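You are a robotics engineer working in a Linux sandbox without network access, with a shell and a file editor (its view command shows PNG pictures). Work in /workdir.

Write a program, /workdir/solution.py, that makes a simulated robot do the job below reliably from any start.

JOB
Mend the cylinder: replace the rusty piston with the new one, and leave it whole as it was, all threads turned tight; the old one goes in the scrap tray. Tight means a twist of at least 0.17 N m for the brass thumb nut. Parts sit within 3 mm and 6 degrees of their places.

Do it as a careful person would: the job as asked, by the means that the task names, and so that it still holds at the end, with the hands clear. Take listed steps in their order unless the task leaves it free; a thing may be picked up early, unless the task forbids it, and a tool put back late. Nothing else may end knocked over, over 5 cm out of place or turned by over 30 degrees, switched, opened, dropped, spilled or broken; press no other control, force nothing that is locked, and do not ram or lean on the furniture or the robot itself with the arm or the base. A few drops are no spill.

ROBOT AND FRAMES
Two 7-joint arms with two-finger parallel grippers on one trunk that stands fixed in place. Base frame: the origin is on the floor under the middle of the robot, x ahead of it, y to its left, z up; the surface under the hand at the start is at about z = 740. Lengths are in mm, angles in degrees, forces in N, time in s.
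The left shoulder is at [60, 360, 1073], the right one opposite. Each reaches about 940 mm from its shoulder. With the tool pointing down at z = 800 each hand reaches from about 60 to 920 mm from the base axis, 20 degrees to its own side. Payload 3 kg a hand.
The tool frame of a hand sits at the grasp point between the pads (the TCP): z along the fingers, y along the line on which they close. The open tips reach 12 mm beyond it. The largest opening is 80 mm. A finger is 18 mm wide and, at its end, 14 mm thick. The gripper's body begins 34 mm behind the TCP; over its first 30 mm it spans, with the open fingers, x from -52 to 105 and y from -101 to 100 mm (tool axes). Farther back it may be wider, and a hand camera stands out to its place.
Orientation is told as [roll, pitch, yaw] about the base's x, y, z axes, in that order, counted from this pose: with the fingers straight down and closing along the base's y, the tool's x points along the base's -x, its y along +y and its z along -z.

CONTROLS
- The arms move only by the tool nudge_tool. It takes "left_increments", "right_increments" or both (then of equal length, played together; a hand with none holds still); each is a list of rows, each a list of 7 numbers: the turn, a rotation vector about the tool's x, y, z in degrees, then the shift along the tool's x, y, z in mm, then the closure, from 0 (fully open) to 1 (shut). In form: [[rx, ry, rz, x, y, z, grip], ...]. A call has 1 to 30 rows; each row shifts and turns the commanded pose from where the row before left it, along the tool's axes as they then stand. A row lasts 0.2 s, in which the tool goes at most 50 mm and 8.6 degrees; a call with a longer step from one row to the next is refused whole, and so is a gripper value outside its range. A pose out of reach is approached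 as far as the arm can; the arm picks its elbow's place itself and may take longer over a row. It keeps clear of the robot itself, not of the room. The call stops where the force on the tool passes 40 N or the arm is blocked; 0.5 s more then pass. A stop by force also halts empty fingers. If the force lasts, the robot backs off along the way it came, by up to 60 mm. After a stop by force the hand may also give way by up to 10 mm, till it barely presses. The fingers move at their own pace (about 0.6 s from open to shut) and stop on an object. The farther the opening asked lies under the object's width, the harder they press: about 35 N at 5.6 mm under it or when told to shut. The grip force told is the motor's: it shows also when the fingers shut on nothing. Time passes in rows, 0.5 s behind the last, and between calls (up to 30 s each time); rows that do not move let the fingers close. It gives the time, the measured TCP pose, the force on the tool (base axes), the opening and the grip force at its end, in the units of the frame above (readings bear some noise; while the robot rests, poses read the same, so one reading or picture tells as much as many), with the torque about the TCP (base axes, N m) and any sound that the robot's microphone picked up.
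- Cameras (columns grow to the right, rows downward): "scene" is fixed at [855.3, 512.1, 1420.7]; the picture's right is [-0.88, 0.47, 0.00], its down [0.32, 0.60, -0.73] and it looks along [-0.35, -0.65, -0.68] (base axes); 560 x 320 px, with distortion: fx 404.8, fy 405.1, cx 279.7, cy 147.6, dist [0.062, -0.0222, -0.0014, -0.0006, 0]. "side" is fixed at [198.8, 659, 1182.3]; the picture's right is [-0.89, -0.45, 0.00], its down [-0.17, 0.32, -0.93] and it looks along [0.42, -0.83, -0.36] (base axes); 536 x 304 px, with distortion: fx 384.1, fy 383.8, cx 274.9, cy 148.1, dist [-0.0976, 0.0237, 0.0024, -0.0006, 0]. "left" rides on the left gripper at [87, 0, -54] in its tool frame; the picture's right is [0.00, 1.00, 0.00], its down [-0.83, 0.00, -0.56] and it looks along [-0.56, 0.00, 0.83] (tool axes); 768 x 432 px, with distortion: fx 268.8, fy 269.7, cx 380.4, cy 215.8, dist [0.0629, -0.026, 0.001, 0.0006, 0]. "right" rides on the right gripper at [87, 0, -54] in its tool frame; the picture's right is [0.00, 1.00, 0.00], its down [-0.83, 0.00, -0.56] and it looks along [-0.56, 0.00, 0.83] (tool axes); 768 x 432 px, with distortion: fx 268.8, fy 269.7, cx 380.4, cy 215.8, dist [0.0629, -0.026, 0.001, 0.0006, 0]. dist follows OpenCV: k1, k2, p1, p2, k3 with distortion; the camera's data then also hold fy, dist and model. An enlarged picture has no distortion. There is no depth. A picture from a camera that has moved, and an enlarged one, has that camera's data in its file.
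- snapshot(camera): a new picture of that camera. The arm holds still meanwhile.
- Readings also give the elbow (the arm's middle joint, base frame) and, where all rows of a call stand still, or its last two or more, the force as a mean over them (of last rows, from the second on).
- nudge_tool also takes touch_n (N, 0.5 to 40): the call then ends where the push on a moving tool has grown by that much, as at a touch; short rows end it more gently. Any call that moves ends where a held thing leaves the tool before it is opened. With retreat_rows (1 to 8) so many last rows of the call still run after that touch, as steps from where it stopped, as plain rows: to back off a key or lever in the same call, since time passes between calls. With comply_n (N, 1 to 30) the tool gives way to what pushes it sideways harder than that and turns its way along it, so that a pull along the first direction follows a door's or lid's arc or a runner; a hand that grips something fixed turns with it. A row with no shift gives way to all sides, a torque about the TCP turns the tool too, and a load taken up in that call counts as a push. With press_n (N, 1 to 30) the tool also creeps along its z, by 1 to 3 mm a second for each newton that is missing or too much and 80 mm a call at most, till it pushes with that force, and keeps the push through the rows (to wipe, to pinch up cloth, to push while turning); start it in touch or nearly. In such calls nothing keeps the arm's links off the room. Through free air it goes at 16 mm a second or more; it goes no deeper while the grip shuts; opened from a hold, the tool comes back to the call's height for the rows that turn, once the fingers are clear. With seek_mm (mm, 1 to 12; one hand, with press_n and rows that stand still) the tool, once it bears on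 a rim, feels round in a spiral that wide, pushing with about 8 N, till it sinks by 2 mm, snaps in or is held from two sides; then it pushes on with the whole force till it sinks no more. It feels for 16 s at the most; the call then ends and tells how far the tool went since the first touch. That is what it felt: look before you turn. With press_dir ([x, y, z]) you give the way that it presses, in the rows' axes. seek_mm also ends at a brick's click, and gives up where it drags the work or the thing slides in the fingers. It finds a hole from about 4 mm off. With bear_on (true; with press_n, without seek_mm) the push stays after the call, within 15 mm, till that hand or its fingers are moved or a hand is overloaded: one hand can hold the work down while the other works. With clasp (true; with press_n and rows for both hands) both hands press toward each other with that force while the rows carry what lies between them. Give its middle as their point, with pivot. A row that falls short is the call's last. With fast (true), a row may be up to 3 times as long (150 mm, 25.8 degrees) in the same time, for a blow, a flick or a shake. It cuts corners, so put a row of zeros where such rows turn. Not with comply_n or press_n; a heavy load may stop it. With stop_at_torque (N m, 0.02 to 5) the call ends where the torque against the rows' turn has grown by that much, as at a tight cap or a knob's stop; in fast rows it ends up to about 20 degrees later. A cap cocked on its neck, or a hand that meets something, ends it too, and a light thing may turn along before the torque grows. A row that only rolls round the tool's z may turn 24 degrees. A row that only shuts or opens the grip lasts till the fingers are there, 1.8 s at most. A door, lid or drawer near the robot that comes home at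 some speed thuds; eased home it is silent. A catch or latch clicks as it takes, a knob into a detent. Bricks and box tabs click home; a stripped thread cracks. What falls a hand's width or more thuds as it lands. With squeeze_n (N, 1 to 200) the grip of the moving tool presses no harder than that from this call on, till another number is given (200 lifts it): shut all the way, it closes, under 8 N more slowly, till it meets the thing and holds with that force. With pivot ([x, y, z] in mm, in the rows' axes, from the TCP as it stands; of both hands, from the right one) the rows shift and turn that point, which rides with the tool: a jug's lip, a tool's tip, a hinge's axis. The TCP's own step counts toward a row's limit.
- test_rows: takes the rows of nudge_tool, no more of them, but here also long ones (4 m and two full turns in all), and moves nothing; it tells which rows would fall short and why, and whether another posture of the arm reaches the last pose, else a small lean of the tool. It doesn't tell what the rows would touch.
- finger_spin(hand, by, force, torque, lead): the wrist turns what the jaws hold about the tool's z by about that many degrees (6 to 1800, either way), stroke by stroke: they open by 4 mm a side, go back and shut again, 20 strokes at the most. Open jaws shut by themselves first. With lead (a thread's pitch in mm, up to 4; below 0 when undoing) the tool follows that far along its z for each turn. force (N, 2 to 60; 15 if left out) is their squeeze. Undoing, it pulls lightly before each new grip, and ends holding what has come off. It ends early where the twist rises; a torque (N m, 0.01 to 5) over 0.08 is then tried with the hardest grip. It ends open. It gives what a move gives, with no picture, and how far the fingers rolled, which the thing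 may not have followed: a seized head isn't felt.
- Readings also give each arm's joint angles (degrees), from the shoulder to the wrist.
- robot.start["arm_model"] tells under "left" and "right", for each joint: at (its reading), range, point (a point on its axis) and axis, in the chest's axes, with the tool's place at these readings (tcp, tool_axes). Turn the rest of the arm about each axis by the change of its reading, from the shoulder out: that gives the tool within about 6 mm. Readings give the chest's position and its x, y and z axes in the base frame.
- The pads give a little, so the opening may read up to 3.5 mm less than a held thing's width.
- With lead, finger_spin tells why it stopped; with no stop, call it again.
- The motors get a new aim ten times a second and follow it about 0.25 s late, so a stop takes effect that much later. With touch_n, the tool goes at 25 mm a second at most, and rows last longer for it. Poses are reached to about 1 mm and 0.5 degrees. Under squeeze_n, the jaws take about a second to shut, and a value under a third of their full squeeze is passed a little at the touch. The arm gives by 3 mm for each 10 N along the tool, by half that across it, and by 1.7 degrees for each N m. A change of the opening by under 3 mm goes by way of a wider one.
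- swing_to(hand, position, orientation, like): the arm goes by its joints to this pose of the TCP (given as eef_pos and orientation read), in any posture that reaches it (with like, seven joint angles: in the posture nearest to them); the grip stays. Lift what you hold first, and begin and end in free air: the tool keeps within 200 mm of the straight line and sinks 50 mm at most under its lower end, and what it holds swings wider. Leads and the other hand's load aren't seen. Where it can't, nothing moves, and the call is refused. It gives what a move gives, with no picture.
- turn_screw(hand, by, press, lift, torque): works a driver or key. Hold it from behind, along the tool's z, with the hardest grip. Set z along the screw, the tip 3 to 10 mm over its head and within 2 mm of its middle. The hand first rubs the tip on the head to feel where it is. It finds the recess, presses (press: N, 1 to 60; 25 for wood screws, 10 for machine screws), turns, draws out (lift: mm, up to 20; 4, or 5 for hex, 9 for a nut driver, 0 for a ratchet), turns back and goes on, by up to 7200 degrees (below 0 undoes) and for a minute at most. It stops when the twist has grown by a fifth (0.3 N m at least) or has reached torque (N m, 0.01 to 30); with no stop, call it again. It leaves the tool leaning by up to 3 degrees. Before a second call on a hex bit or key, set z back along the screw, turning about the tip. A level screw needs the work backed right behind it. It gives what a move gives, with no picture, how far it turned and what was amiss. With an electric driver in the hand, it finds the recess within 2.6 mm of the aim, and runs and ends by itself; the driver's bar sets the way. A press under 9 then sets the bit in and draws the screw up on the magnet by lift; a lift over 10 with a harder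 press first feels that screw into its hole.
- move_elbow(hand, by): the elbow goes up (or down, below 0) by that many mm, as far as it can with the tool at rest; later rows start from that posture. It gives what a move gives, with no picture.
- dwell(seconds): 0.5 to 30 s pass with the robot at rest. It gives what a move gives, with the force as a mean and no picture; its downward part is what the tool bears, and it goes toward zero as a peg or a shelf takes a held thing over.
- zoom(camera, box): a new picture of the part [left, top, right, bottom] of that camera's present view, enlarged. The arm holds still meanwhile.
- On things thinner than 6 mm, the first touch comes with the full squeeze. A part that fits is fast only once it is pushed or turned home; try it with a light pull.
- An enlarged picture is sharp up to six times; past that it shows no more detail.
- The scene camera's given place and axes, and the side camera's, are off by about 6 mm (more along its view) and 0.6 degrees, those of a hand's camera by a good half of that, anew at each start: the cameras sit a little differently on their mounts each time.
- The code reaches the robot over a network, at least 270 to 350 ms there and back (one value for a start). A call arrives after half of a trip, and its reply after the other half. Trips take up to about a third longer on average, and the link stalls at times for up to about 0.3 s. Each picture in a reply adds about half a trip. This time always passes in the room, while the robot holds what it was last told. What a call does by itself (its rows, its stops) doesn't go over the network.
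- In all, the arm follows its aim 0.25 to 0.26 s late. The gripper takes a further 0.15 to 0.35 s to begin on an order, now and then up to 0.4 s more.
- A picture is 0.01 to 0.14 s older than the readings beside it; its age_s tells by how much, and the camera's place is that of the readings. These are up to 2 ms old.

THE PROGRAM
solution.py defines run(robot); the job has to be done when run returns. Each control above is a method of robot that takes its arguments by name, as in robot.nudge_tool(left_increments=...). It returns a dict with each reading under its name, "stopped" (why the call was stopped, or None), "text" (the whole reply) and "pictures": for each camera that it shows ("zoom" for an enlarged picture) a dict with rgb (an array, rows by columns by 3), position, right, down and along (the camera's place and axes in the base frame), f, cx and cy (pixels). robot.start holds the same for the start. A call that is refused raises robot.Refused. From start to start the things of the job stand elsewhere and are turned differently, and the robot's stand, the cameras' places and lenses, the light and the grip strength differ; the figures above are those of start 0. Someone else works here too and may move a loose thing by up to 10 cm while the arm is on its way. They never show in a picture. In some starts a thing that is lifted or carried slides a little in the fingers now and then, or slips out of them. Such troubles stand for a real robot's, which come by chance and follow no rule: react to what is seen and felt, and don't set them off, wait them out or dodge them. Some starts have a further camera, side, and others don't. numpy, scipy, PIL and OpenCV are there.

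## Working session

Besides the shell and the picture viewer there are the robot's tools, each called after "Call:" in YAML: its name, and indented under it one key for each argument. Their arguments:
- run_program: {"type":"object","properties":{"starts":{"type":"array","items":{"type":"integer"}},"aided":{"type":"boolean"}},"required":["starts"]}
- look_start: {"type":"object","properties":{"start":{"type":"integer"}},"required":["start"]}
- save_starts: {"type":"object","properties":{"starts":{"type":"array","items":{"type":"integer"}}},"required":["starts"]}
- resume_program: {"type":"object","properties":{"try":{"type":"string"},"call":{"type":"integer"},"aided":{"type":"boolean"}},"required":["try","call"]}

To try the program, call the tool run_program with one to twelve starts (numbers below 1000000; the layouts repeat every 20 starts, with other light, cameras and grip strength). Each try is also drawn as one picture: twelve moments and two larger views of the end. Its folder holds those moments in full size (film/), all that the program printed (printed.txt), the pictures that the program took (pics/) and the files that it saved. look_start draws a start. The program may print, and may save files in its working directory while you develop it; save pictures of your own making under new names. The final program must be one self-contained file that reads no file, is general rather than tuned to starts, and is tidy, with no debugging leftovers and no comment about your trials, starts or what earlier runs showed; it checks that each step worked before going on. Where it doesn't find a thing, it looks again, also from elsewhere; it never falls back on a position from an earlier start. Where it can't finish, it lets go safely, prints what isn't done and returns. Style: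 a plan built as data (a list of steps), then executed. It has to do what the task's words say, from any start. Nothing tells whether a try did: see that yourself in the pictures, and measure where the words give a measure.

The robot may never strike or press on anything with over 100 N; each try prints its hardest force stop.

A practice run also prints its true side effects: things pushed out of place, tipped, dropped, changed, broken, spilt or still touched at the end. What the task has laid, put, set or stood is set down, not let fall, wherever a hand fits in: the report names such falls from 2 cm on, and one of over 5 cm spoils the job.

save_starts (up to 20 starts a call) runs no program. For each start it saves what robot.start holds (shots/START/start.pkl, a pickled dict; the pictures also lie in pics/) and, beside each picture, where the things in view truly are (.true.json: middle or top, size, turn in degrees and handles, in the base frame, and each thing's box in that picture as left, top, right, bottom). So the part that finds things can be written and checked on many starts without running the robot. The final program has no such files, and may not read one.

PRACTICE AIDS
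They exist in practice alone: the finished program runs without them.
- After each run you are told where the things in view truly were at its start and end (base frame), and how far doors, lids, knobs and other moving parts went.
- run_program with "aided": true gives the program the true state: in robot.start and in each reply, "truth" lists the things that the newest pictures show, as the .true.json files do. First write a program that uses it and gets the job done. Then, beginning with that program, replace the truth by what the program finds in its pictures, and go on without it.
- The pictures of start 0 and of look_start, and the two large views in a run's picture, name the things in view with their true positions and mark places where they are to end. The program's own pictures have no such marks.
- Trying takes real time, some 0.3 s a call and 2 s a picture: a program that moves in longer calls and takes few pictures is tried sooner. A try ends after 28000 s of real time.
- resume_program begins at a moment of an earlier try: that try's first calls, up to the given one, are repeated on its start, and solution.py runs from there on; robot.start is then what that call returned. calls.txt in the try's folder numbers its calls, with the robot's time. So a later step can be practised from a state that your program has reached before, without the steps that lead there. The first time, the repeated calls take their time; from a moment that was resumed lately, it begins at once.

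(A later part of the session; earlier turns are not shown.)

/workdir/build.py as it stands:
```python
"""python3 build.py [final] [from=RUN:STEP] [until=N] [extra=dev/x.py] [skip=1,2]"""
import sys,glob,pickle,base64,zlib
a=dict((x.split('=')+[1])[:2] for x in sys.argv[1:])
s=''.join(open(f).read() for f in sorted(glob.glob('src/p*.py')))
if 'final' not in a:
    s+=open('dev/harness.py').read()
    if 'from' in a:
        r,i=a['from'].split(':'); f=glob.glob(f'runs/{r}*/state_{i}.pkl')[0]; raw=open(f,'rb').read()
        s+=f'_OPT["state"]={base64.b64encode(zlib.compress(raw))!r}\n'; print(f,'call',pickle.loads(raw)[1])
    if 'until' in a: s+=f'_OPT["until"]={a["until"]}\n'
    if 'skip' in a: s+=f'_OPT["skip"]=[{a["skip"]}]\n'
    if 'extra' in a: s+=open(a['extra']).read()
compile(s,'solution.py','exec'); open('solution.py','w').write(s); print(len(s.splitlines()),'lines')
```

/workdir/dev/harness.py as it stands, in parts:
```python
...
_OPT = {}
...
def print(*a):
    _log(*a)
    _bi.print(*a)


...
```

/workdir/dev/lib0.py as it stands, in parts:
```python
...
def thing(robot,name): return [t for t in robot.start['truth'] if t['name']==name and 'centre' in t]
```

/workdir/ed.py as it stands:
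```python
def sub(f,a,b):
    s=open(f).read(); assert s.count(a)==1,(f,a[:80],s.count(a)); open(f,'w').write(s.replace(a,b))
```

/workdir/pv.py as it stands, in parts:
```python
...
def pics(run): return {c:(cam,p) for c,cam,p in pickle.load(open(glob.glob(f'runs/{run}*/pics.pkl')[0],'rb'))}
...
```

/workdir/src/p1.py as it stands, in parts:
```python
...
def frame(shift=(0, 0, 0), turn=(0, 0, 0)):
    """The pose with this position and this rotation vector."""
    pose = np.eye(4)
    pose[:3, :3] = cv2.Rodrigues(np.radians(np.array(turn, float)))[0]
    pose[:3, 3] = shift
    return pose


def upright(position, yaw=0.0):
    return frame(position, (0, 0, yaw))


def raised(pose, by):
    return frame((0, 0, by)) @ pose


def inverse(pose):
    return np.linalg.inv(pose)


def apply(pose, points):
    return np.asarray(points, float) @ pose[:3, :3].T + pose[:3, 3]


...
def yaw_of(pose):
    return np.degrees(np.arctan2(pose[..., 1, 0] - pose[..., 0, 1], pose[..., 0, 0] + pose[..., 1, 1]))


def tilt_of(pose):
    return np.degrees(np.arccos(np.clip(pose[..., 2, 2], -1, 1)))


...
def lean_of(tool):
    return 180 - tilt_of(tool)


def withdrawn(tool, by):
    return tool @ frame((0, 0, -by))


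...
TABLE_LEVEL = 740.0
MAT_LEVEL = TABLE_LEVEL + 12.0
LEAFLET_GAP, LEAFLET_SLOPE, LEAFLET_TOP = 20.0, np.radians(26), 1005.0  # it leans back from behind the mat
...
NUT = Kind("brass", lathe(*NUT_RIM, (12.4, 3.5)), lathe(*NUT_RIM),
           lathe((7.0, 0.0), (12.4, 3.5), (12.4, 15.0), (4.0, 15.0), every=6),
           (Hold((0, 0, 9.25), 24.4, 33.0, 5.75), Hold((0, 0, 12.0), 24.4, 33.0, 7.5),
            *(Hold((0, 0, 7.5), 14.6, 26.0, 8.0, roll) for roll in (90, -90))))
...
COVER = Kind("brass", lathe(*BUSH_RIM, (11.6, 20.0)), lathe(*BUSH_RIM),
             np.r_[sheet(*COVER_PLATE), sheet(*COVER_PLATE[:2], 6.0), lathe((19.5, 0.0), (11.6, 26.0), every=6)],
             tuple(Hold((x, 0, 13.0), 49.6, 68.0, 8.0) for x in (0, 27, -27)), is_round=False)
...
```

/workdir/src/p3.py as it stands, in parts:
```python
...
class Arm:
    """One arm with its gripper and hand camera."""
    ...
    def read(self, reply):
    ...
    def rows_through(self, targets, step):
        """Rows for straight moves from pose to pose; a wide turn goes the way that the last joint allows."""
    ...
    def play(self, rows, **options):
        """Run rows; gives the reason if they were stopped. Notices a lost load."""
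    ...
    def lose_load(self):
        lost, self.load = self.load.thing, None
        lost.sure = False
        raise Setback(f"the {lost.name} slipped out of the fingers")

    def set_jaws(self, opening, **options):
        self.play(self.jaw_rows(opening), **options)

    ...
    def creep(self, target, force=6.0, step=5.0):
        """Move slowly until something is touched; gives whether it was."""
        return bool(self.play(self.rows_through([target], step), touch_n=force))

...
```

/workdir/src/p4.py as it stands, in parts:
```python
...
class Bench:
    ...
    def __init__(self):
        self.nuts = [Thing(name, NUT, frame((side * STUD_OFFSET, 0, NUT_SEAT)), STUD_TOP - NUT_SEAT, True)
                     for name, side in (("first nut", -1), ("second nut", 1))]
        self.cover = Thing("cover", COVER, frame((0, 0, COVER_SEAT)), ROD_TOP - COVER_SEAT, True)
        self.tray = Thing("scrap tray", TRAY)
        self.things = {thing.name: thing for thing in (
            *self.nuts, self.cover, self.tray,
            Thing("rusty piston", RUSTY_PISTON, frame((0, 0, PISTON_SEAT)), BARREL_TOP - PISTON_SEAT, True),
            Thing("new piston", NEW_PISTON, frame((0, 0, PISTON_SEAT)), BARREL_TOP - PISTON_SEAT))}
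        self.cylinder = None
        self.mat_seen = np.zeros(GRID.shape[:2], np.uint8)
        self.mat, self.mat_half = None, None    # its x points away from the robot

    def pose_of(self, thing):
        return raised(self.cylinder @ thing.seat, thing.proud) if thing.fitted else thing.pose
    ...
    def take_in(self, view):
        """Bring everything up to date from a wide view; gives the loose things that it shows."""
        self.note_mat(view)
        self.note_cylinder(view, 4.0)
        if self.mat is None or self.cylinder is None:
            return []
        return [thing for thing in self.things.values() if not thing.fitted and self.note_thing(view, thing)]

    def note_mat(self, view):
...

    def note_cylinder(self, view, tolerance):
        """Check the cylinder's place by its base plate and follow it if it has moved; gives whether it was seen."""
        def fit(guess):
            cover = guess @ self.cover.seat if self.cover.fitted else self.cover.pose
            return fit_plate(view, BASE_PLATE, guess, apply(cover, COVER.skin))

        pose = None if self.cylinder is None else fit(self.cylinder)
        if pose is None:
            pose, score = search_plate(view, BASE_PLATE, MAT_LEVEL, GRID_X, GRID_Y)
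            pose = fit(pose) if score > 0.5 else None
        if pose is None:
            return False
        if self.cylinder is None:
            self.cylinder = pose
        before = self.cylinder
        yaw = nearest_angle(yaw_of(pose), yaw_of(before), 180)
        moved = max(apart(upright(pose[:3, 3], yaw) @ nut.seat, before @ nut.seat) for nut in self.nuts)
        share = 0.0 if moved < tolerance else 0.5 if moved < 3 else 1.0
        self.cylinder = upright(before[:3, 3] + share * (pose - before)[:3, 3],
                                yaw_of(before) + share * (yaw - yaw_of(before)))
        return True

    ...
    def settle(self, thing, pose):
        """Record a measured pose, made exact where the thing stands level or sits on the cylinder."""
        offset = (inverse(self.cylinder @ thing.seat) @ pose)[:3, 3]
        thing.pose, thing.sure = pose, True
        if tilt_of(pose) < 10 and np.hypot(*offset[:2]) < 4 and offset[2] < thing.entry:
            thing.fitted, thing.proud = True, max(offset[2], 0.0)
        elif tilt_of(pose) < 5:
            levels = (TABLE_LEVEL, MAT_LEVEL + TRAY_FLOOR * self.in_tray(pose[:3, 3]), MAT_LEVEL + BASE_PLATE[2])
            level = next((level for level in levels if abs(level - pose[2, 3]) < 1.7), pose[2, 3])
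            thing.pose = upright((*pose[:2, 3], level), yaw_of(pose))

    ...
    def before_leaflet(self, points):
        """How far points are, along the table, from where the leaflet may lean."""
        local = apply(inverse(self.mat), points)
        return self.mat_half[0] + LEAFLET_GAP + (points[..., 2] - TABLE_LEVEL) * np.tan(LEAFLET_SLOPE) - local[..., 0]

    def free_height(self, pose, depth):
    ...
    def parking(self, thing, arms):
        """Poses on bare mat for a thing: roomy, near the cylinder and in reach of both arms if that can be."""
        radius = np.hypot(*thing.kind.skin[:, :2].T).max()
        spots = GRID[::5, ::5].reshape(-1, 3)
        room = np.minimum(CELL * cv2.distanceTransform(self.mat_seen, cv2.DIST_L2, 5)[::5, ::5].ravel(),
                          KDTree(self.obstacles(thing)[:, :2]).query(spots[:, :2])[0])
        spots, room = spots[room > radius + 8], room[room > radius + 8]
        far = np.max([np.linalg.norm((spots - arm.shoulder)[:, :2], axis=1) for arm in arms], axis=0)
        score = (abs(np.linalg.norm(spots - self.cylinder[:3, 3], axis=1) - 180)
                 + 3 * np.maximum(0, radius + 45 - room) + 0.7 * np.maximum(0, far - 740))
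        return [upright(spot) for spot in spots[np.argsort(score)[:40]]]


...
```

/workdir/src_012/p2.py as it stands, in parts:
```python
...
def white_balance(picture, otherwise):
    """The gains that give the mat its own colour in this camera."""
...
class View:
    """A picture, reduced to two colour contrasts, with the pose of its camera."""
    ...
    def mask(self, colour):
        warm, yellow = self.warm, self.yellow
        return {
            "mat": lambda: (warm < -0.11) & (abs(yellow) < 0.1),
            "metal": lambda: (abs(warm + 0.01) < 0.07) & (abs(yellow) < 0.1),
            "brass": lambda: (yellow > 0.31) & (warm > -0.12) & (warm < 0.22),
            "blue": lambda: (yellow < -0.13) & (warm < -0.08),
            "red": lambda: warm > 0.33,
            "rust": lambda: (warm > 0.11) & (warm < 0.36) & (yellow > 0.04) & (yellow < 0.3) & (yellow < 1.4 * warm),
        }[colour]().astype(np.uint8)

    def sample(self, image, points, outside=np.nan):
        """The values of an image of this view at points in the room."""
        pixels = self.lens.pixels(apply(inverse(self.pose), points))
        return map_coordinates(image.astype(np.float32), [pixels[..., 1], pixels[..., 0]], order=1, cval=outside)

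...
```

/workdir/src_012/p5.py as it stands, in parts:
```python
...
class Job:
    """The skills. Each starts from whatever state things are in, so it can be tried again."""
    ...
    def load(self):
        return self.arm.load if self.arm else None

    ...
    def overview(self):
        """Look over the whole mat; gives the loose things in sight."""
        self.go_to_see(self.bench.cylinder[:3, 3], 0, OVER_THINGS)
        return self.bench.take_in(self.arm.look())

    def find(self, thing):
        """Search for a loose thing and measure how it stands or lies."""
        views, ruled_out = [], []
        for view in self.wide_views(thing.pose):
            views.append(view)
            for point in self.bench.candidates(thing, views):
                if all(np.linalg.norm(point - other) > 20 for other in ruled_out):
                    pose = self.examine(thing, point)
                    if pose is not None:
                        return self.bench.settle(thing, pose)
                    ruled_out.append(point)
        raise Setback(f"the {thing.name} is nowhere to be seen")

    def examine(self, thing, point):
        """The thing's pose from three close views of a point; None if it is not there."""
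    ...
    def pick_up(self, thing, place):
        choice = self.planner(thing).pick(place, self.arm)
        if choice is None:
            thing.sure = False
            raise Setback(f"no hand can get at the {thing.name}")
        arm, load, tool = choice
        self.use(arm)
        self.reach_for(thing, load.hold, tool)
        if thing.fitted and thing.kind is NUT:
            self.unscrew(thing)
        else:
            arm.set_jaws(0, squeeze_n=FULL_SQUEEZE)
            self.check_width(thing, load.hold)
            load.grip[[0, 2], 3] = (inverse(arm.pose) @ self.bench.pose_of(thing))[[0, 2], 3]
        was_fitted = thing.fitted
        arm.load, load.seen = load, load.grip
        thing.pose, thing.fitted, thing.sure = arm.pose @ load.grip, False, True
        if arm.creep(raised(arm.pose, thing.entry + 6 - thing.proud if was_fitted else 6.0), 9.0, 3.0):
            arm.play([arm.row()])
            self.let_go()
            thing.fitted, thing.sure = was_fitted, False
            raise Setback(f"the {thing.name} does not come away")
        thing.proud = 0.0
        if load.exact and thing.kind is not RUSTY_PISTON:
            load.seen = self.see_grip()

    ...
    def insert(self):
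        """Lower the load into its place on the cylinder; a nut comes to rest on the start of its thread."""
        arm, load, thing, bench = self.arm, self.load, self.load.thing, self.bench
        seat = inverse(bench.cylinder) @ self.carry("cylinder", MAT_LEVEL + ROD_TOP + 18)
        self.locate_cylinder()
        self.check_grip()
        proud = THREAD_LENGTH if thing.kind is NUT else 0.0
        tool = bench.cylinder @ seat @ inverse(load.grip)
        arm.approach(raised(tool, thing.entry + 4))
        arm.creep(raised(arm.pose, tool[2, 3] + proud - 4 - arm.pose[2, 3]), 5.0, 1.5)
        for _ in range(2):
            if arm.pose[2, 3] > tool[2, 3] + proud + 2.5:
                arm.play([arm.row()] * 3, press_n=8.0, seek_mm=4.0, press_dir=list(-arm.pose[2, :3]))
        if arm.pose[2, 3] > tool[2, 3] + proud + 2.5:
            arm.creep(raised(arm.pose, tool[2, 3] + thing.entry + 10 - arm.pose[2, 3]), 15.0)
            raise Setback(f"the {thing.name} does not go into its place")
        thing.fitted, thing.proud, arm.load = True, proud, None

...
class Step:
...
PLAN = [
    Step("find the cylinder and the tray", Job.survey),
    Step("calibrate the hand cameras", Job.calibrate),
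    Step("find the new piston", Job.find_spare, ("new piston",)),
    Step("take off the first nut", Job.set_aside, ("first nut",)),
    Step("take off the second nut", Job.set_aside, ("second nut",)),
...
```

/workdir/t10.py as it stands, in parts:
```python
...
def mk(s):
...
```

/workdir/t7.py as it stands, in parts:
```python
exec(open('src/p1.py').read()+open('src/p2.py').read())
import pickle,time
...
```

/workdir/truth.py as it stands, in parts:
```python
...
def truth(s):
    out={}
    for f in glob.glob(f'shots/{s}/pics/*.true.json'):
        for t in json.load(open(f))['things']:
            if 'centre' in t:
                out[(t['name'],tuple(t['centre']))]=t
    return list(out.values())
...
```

```bash
cd /workdir && python3 - <<'EOF'
from ed import sub
sub('src/p2.py','''            "brass": lambda:''','''            "wood": lambda: (warm > 0.03) & (yellow > 0.09),
            "brass": lambda:''')
sub('src/p4.py','''        self.mat, self.mat_half = None, None    # its x points away from the robot
''','''        self.mat, self.mat_half = None, None    # its x points away from the robot
        self.leaflet, self.leaflet_seen = None, 100.0   # its foot runs along y; the best view showed so much of it
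''')
sub('src/p4.py','''            return []
        return [thing''','''            return []
        self.note_leaflet(view)
        return [thing''')
sub('src/p4.py','''    def note_cylinder(self''','''    def note_leaflet(self, view):
        """Look behind the mat for the straight line where bare table gives way to paper."""
        gaps, alongs = np.arange(0, 220, 3.0), np.arange(-400, 400, 8.0)
        points = np.stack(np.meshgrid(gaps, alongs, [0.0], indexing="ij"), axis=-1)[:, :, 0]
        masks = [view.mask(colour) for colour in ("wood", "metal")]
        for yaw in np.arange(-15, 16, 1.5):
            edge = self.mat @ upright((self.mat_half[0], 0, TABLE_LEVEL - MAT_LEVEL), yaw)
            wood, paper = (view.sample(mask, apply(edge, points), 0.0) for mask in masks)
            lengths = 8.0 * (wood[:-3] * paper[3:]).sum(1)
            if lengths.max() > self.leaflet_seen:
                self.leaflet, self.leaflet_seen = edge @ frame((gaps[lengths.argmax() + 1], 0, 0)), lengths.max()

    def note_cylinder(self''')
sub('src/p4.py','''        local = apply(inverse(self.mat), points)
        return self.mat_half[0] + LEAFLET_GAP + (points[..., 2] - TABLE_LEVEL) * np.tan(LEAFLET_SLOPE) - local[..., 0]
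''','''        gap = self.mat_half[0] + LEAFLET_GAP - apply(inverse(self.mat), points)[..., 0]
        if self.leaflet is not None:
            gap = np.maximum(gap, -apply(inverse(self.leaflet), points)[..., 0])
        return gap + (points[..., 2] - TABLE_LEVEL) * np.tan(LEAFLET_SLOPE)
''')
sub('src/p5.py','''            views.append(view)
''','''            views.append(view)
            self.bench.note_leaflet(view)
''')
EOF
python3 build.py; cat > t15.py <<'EOF'
exec(open("t10.py").read().split("if __name__")[0])
from truth import truth
import sys,glob
for d in sorted(glob.glob('runs/01[12]_start*')):
    s=int(d.split('start')[1]); job=mk(s%20); b=job.bench
    L=[t for t in truth(s%20) if 'leaflet' in t['name']]
    out=[]; gains=np.ones(3); t0=time.time(); n=0
    for c,cam,pic in pickle.load(open(d+'/pics.pkl','rb')):
        if pic['rgb'].shape[1]!=768 or 'dist' not in pic or not np.any(pic['dist']): continue
        gains=white_balance(pic,gains); v=View(pic,gains); b.leaflet=None; b.leaflet_seen=60; b.note_leaflet(v); n+=1
        if b.leaflet is not None:
            if L:
                f=upright((*L[0]['centre'][:2],740),L[0]['yaw']+90)
                e=-apply(inverse(b.leaflet),apply(f,[(-96.5,-210,0),(-96.5,210,0)]))[:,0]
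                out.append(f'{c}:{b.leaflet_seen:.0f}:{e[0]:.0f},{e[1]:.0f}')
            else:
                l=inverse(b.mat)@b.leaflet; out.append(f'{c}:{b.leaflet_seen:.0f}:{l[0,3]-158:.0f}/{yaw_of(l):.0f}')
        if n>=9: break
    print(d[5:],bool(L),*out,f'{(time.time()-t0)/n:.2f}s')
EOF
python3 t15.py
```

```text
1759 lines
011_start24 True 3:418:-9,2 26:389:3,14 64:304:10,10 107:307:7,7 123:332:10,10 133:307:4,4 140:307:10,10 163:317:7,7 181:350:10,10 0.09s
011_start25 False 3:412:81/2 5:415:78/2 28:416:78/2 66:349:78/2 96:295:78/2 104:299:78/2 106:295:78/2 108:289:75/2 110:301:78/2 0.09s
011_start26 True 3:430:-3,-3 5:432:-3,-3 28:411:3,3 70:408:3,3 109:346:-3,-3 126:314:-3,-3 134:302:3,3 141:361:-3,-3 165:344:-3,-3 0.09s
011_start27 False 3:393:90/-6 26:334:99/-5 61:314:96/-5 96:316:99/-5 112:349:99/-5 122:171:93/-3 129:318:99/-5 152:328:99/-5 171:345:99/-5 0.10s
011_start28 False 3:313:60/0 26:417:57/0 69:375:57/0 89:446:63/-2 95:440:63/-2 130:439:60/-2 146:430:63/-2 155:362:57/-2 162:372:57/0 0.10s
011_start29 False 3:421:96/2 26:407:111/2 63:290:111/2 98:286:111/2 115:417:111/2 124:383:114/2 131:291:111/2 156:319:111/2 175:414:114/2 0.12s
011_start30 True 3:424:7,-0 26:410:4,-3 67:400:4,-3 109:385:4,-3 126:414:4,-3 136:335:1,-6 143:383:4,-3 168:407:10,3 170:426:7,-0 0.13s
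011_start31 True 3:411:3,-0 26:434:-1,6 60:429:-1,6 100:237:3,-0 117:286:-4,3 127:288:-1,6 134:286:3,-0 157:287:3,-0 174:242:3,-0 0.11s
011_start32 False 3:475:57/5 5:277:63/5 28:422:57/5 68:418:57/5 104:302:60/5 116:192:63/3 121:286:57/5 129:281:57/5 131:287:60/5 0.11s
011_start33 False 3:419:73/-12 26:350:76/-12 63:329:76/-12 99:330:76/-12 117:336:76/-12 127:375:76/-12 129:334:79/-12 131:404:73/-12 138:302:76/-12 0.11s
011_start34 False 3:400:89/7 26:405:92/6 61:348:90/6 96:341:92/6 113:404:92/6 121:376:95/6 128:336:90/6 153:324:84/6 172:422:86/7 0.10s
011_start36 False 3:417:27/-0 26:426:24/-2 63:426:24/-2 98:426:24/-2 116:426:27/-2 126:430:27/-0 133:416:27/-0 155:416:27/-0 174:429:27/-2 0.09s
012_start25 False 3:417:81/2 5:410:78/2 28:414:78/2 31:421:81/2 33:445:75/2 41:422:81/2 75:296:81/2 77:419:78/2 85:319:81/2 0.10s
012_start26 True 3:428:-3,-3 26:409:0,0 28:424:0,0 30:424:0,0 39:304:-3,-3 76:344:-3,-3 112:344:-3,-3 128:313:-3,-3 136:305:-3,8 0.15s
012_start27 False 3:389:90/-6 26:329:99/-5 28:436:96/-5 30:434:95/-6 38:364:96/-5 73:323:99/-5 109:319:96/-5 125:350:99/-5 136:392:90/-6 0.14s
012_start32 False 3:459:54/6 5:275:60/5 28:420:57/5 31:434:60/5 33:416:63/5 41:422:60/5 75:424:54/5 77:107:63/3 85:281:60/5 0.15s
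012_start35 True 3:390:-1,-9 26:384:4,7 29:411:-1,-9 31:415:5,-3 39:382:-1,-9 81:278:-1,-9 120:280:-1,-9 136:358:-1,-9 147:352:7,10 0.14s
012_start39 True 3:398:1,-2 26:385:-2,-5 29:412:1,-2 31:394:1,-2 39:343:4,1 74:296:-3,4 108:293:1,-2 124:295:1,-2 132:264:7,4 0.15s
```

```bash
cd /workdir && python3 - <<'EOF'
from ed import sub
sub('src/p4.py','edge @ frame((gaps[lengths.argmax() + 1], 0, 0))','edge @ frame((gaps[lengths.argmax()], 0, 0))')
sub('src/p4.py','if abs(level - pose[2, 3]) < 1.7), pose[2, 3])','if abs(level + 0.7 - pose[2, 3]) < 2.2), pose[2, 3])')
sub('src/p4.py','''        """Poses on bare mat for a thing: roomy, near the cylinder and in reach of both arms if that can be."""''','''        """Poses on bare mat for a thing: roomy, near the cylinder, on its own side of it and in reach of both arms."""''')
sub('src/p4.py','''        score = (abs(np.linalg.norm(spots - self.cylinder[:3, 3], axis=1) - 180)
                 + 3 * np.maximum(0, radius + 45 - room) + 0.7 * np.maximum(0, far - 740))''','''        from_bore, from_seat = (np.linalg.norm((spots - pose[:3, 3])[:, :2], axis=1)
                                for pose in (self.cylinder, self.cylinder @ thing.seat))
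        score = (abs(from_bore - 180) + 0.8 * (from_seat - from_bore)
                 + 3 * np.maximum(0, radius + 45 - room) + 0.7 * np.maximum(0, far - 740))''')
sub('src/p5.py','''        if arm.creep(raised(arm.pose, thing.entry + 6 - thing.proud if was_fitted else 6.0), 9.0, 3.0):''','''        clear = raised(arm.pose, thing.entry + 6 - thing.proud) if was_fitted else raised(withdrawn(arm.pose, 7), 2)
        if arm.creep(clear, 9.0, 3.0):''')
sub('src/p5.py','press_dir=list(-arm.pose[2, :3])','press_dir=(-arm.pose[2, :3]).tolist()')
EOF
cat > dev/stress.py <<'EOF'


# lets go of loads at random moments of a carry, to practise the recovery
_rng = np.random.default_rng(_OPT.get("seed", 0))
_NAMES = {"first nut": "brass thumb nut", "second nut": "brass thumb nut", "cover": "cylinder cover",
          "rusty piston": "rusty piston", "new piston": "new piston"}
_drops = {}
_plain_move = Arm.move


def _truth_of(job, thing, near):
    ts = [t for t in _OPT["spy"].last_truth if t["name"] == _NAMES[thing.name] and "centre" in t]
    others = [apply(p, o.kind.middle) for o, p in job.bench.others(thing) if o.kind is thing.kind]
    ts = [t for t in ts if all(np.linalg.norm(t["centre"] - p) > 8 for p in others)]
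    return min(ts, key=lambda t: np.linalg.norm(t["centre"] - near)) if ts else None


def _move(arm, *targets, step=35.0):
    load = arm.load
    if load and len(targets) > 1 and lean_of(targets[-1]) < 40 and _OPT.get("armed") and _drops.get((_OPT["job"].step, load.thing.name), 0) < _OPT.get("most", 1) and _rng.random() < _OPT.get("p", 0.7):
        _drops[_OPT["job"].step, load.thing.name] = _drops.get((_OPT["job"].step, load.thing.name), 0) + 1
        rows = arm.rows_through(targets, step)
        cyl = _OPT["job"].bench.cylinder[:2, 3]
        pose, w = arm.pose, []
        for r in rows:
            pose = pose @ frame(r[3:6], r[:3])
            w.append(1.0 + _OPT.get("near", 1.5) * (np.linalg.norm(pose[:2, 3] - cyl) < 100) * (np.linalg.norm(r[3:5]) > 3))
        k = _rng.choice(len(rows), p=np.array(w) / sum(w))
        k = max(0, k - 1)
        rows = rows[max(0, k + 4 - 30):k + 4] if not arm.play(rows[:max(0, k + 4 - 30)]) else []
        k = min(k, 26)
        for r in rows[k:]:
            r[6] = 1 - (load.hold.width + 7) / 80
        arm.load = None
        arm.play(rows)
        arm.set_jaws(0)
        arm.load = load
        load.thing.pose = arm.pose @ load.grip
        print(f"DROP {load.thing.name} at {apply(inverse(_OPT['job'].bench.cylinder), load.thing.pose[:3, 3]).round()}")
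        arm.lose_load()
    _plain_move(arm, *targets, step=step)


Arm.move = _move
_plain_find, _plain_carry, _plain_out = Job.find, Job.carry, carry_out


def _carry(job, *a):
    _OPT["armed"] = True
    try:
        return _plain_carry(job, *a)
    finally:
        _OPT["armed"] = False


def _find(job, thing):
    near = thing.pose[:3, 3].copy() if thing.pose is not None else np.array([600., 0, 760])
    try:
        _plain_find(job, thing)
    except Setback:
        job.overview()
        t = _truth_of(job, thing, near)
        print("NOT FOUND", thing.name, t and (t["centre"], t["tilt"], t["yaw"]))
        if t and t["centre"][2] > 700 and ("seen", thing.name) not in _drops:
            _drops["seen", thing.name] = 1
            job.examine(thing, np.array(t["centre"]))
        raise
    t = _truth_of(job, thing, thing.pose[:3, 3])
    middle = apply(thing.pose, (0, 0, {NUT: 7.5, COVER: 13}.get(thing.kind, 47)))
    if t and (job.step, thing.name) in _drops or t and abs(t["tilt"] - tilt_of(thing.pose)) > 4:
        print(f"FOUND #{_OPT['spy'].count} {thing.name} at {apply(inverse(job.bench.cylinder), t['centre']).round()} tilt {t['tilt']} seen {tilt_of(thing.pose):.0f} off {(middle - t['centre']).round(1)}")


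def carry_out(job, step, refused):
    _OPT["job"], job.step = job, step.words
    return _plain_out(job, step, refused)


Job.find, Job.carry = _find, _carry
ATTEMPTS = 4
PLAN[9:] = [Step("fit nut 1", Job.fit, ("first nut",)), Step("fit nut 2", Job.fit, ("second nut",))] + [
    Step(f"{w} {n} again {i}", f, (n,)) for i in range(2) for w, f in (("take off", Job.set_aside), ("fit", Job.fit)) for n in ("first nut", "second nut")]


def _before(job):
    global _rng
    _rng = np.random.default_rng(int(abs(job.arms[0].pose[:3, 3]).sum() * 1000) + _OPT.get("seed", 0))


_OPT["before"] = _before
EOF
python3 build.py extra=dev/stress.py
```

```text
1852 lines
```

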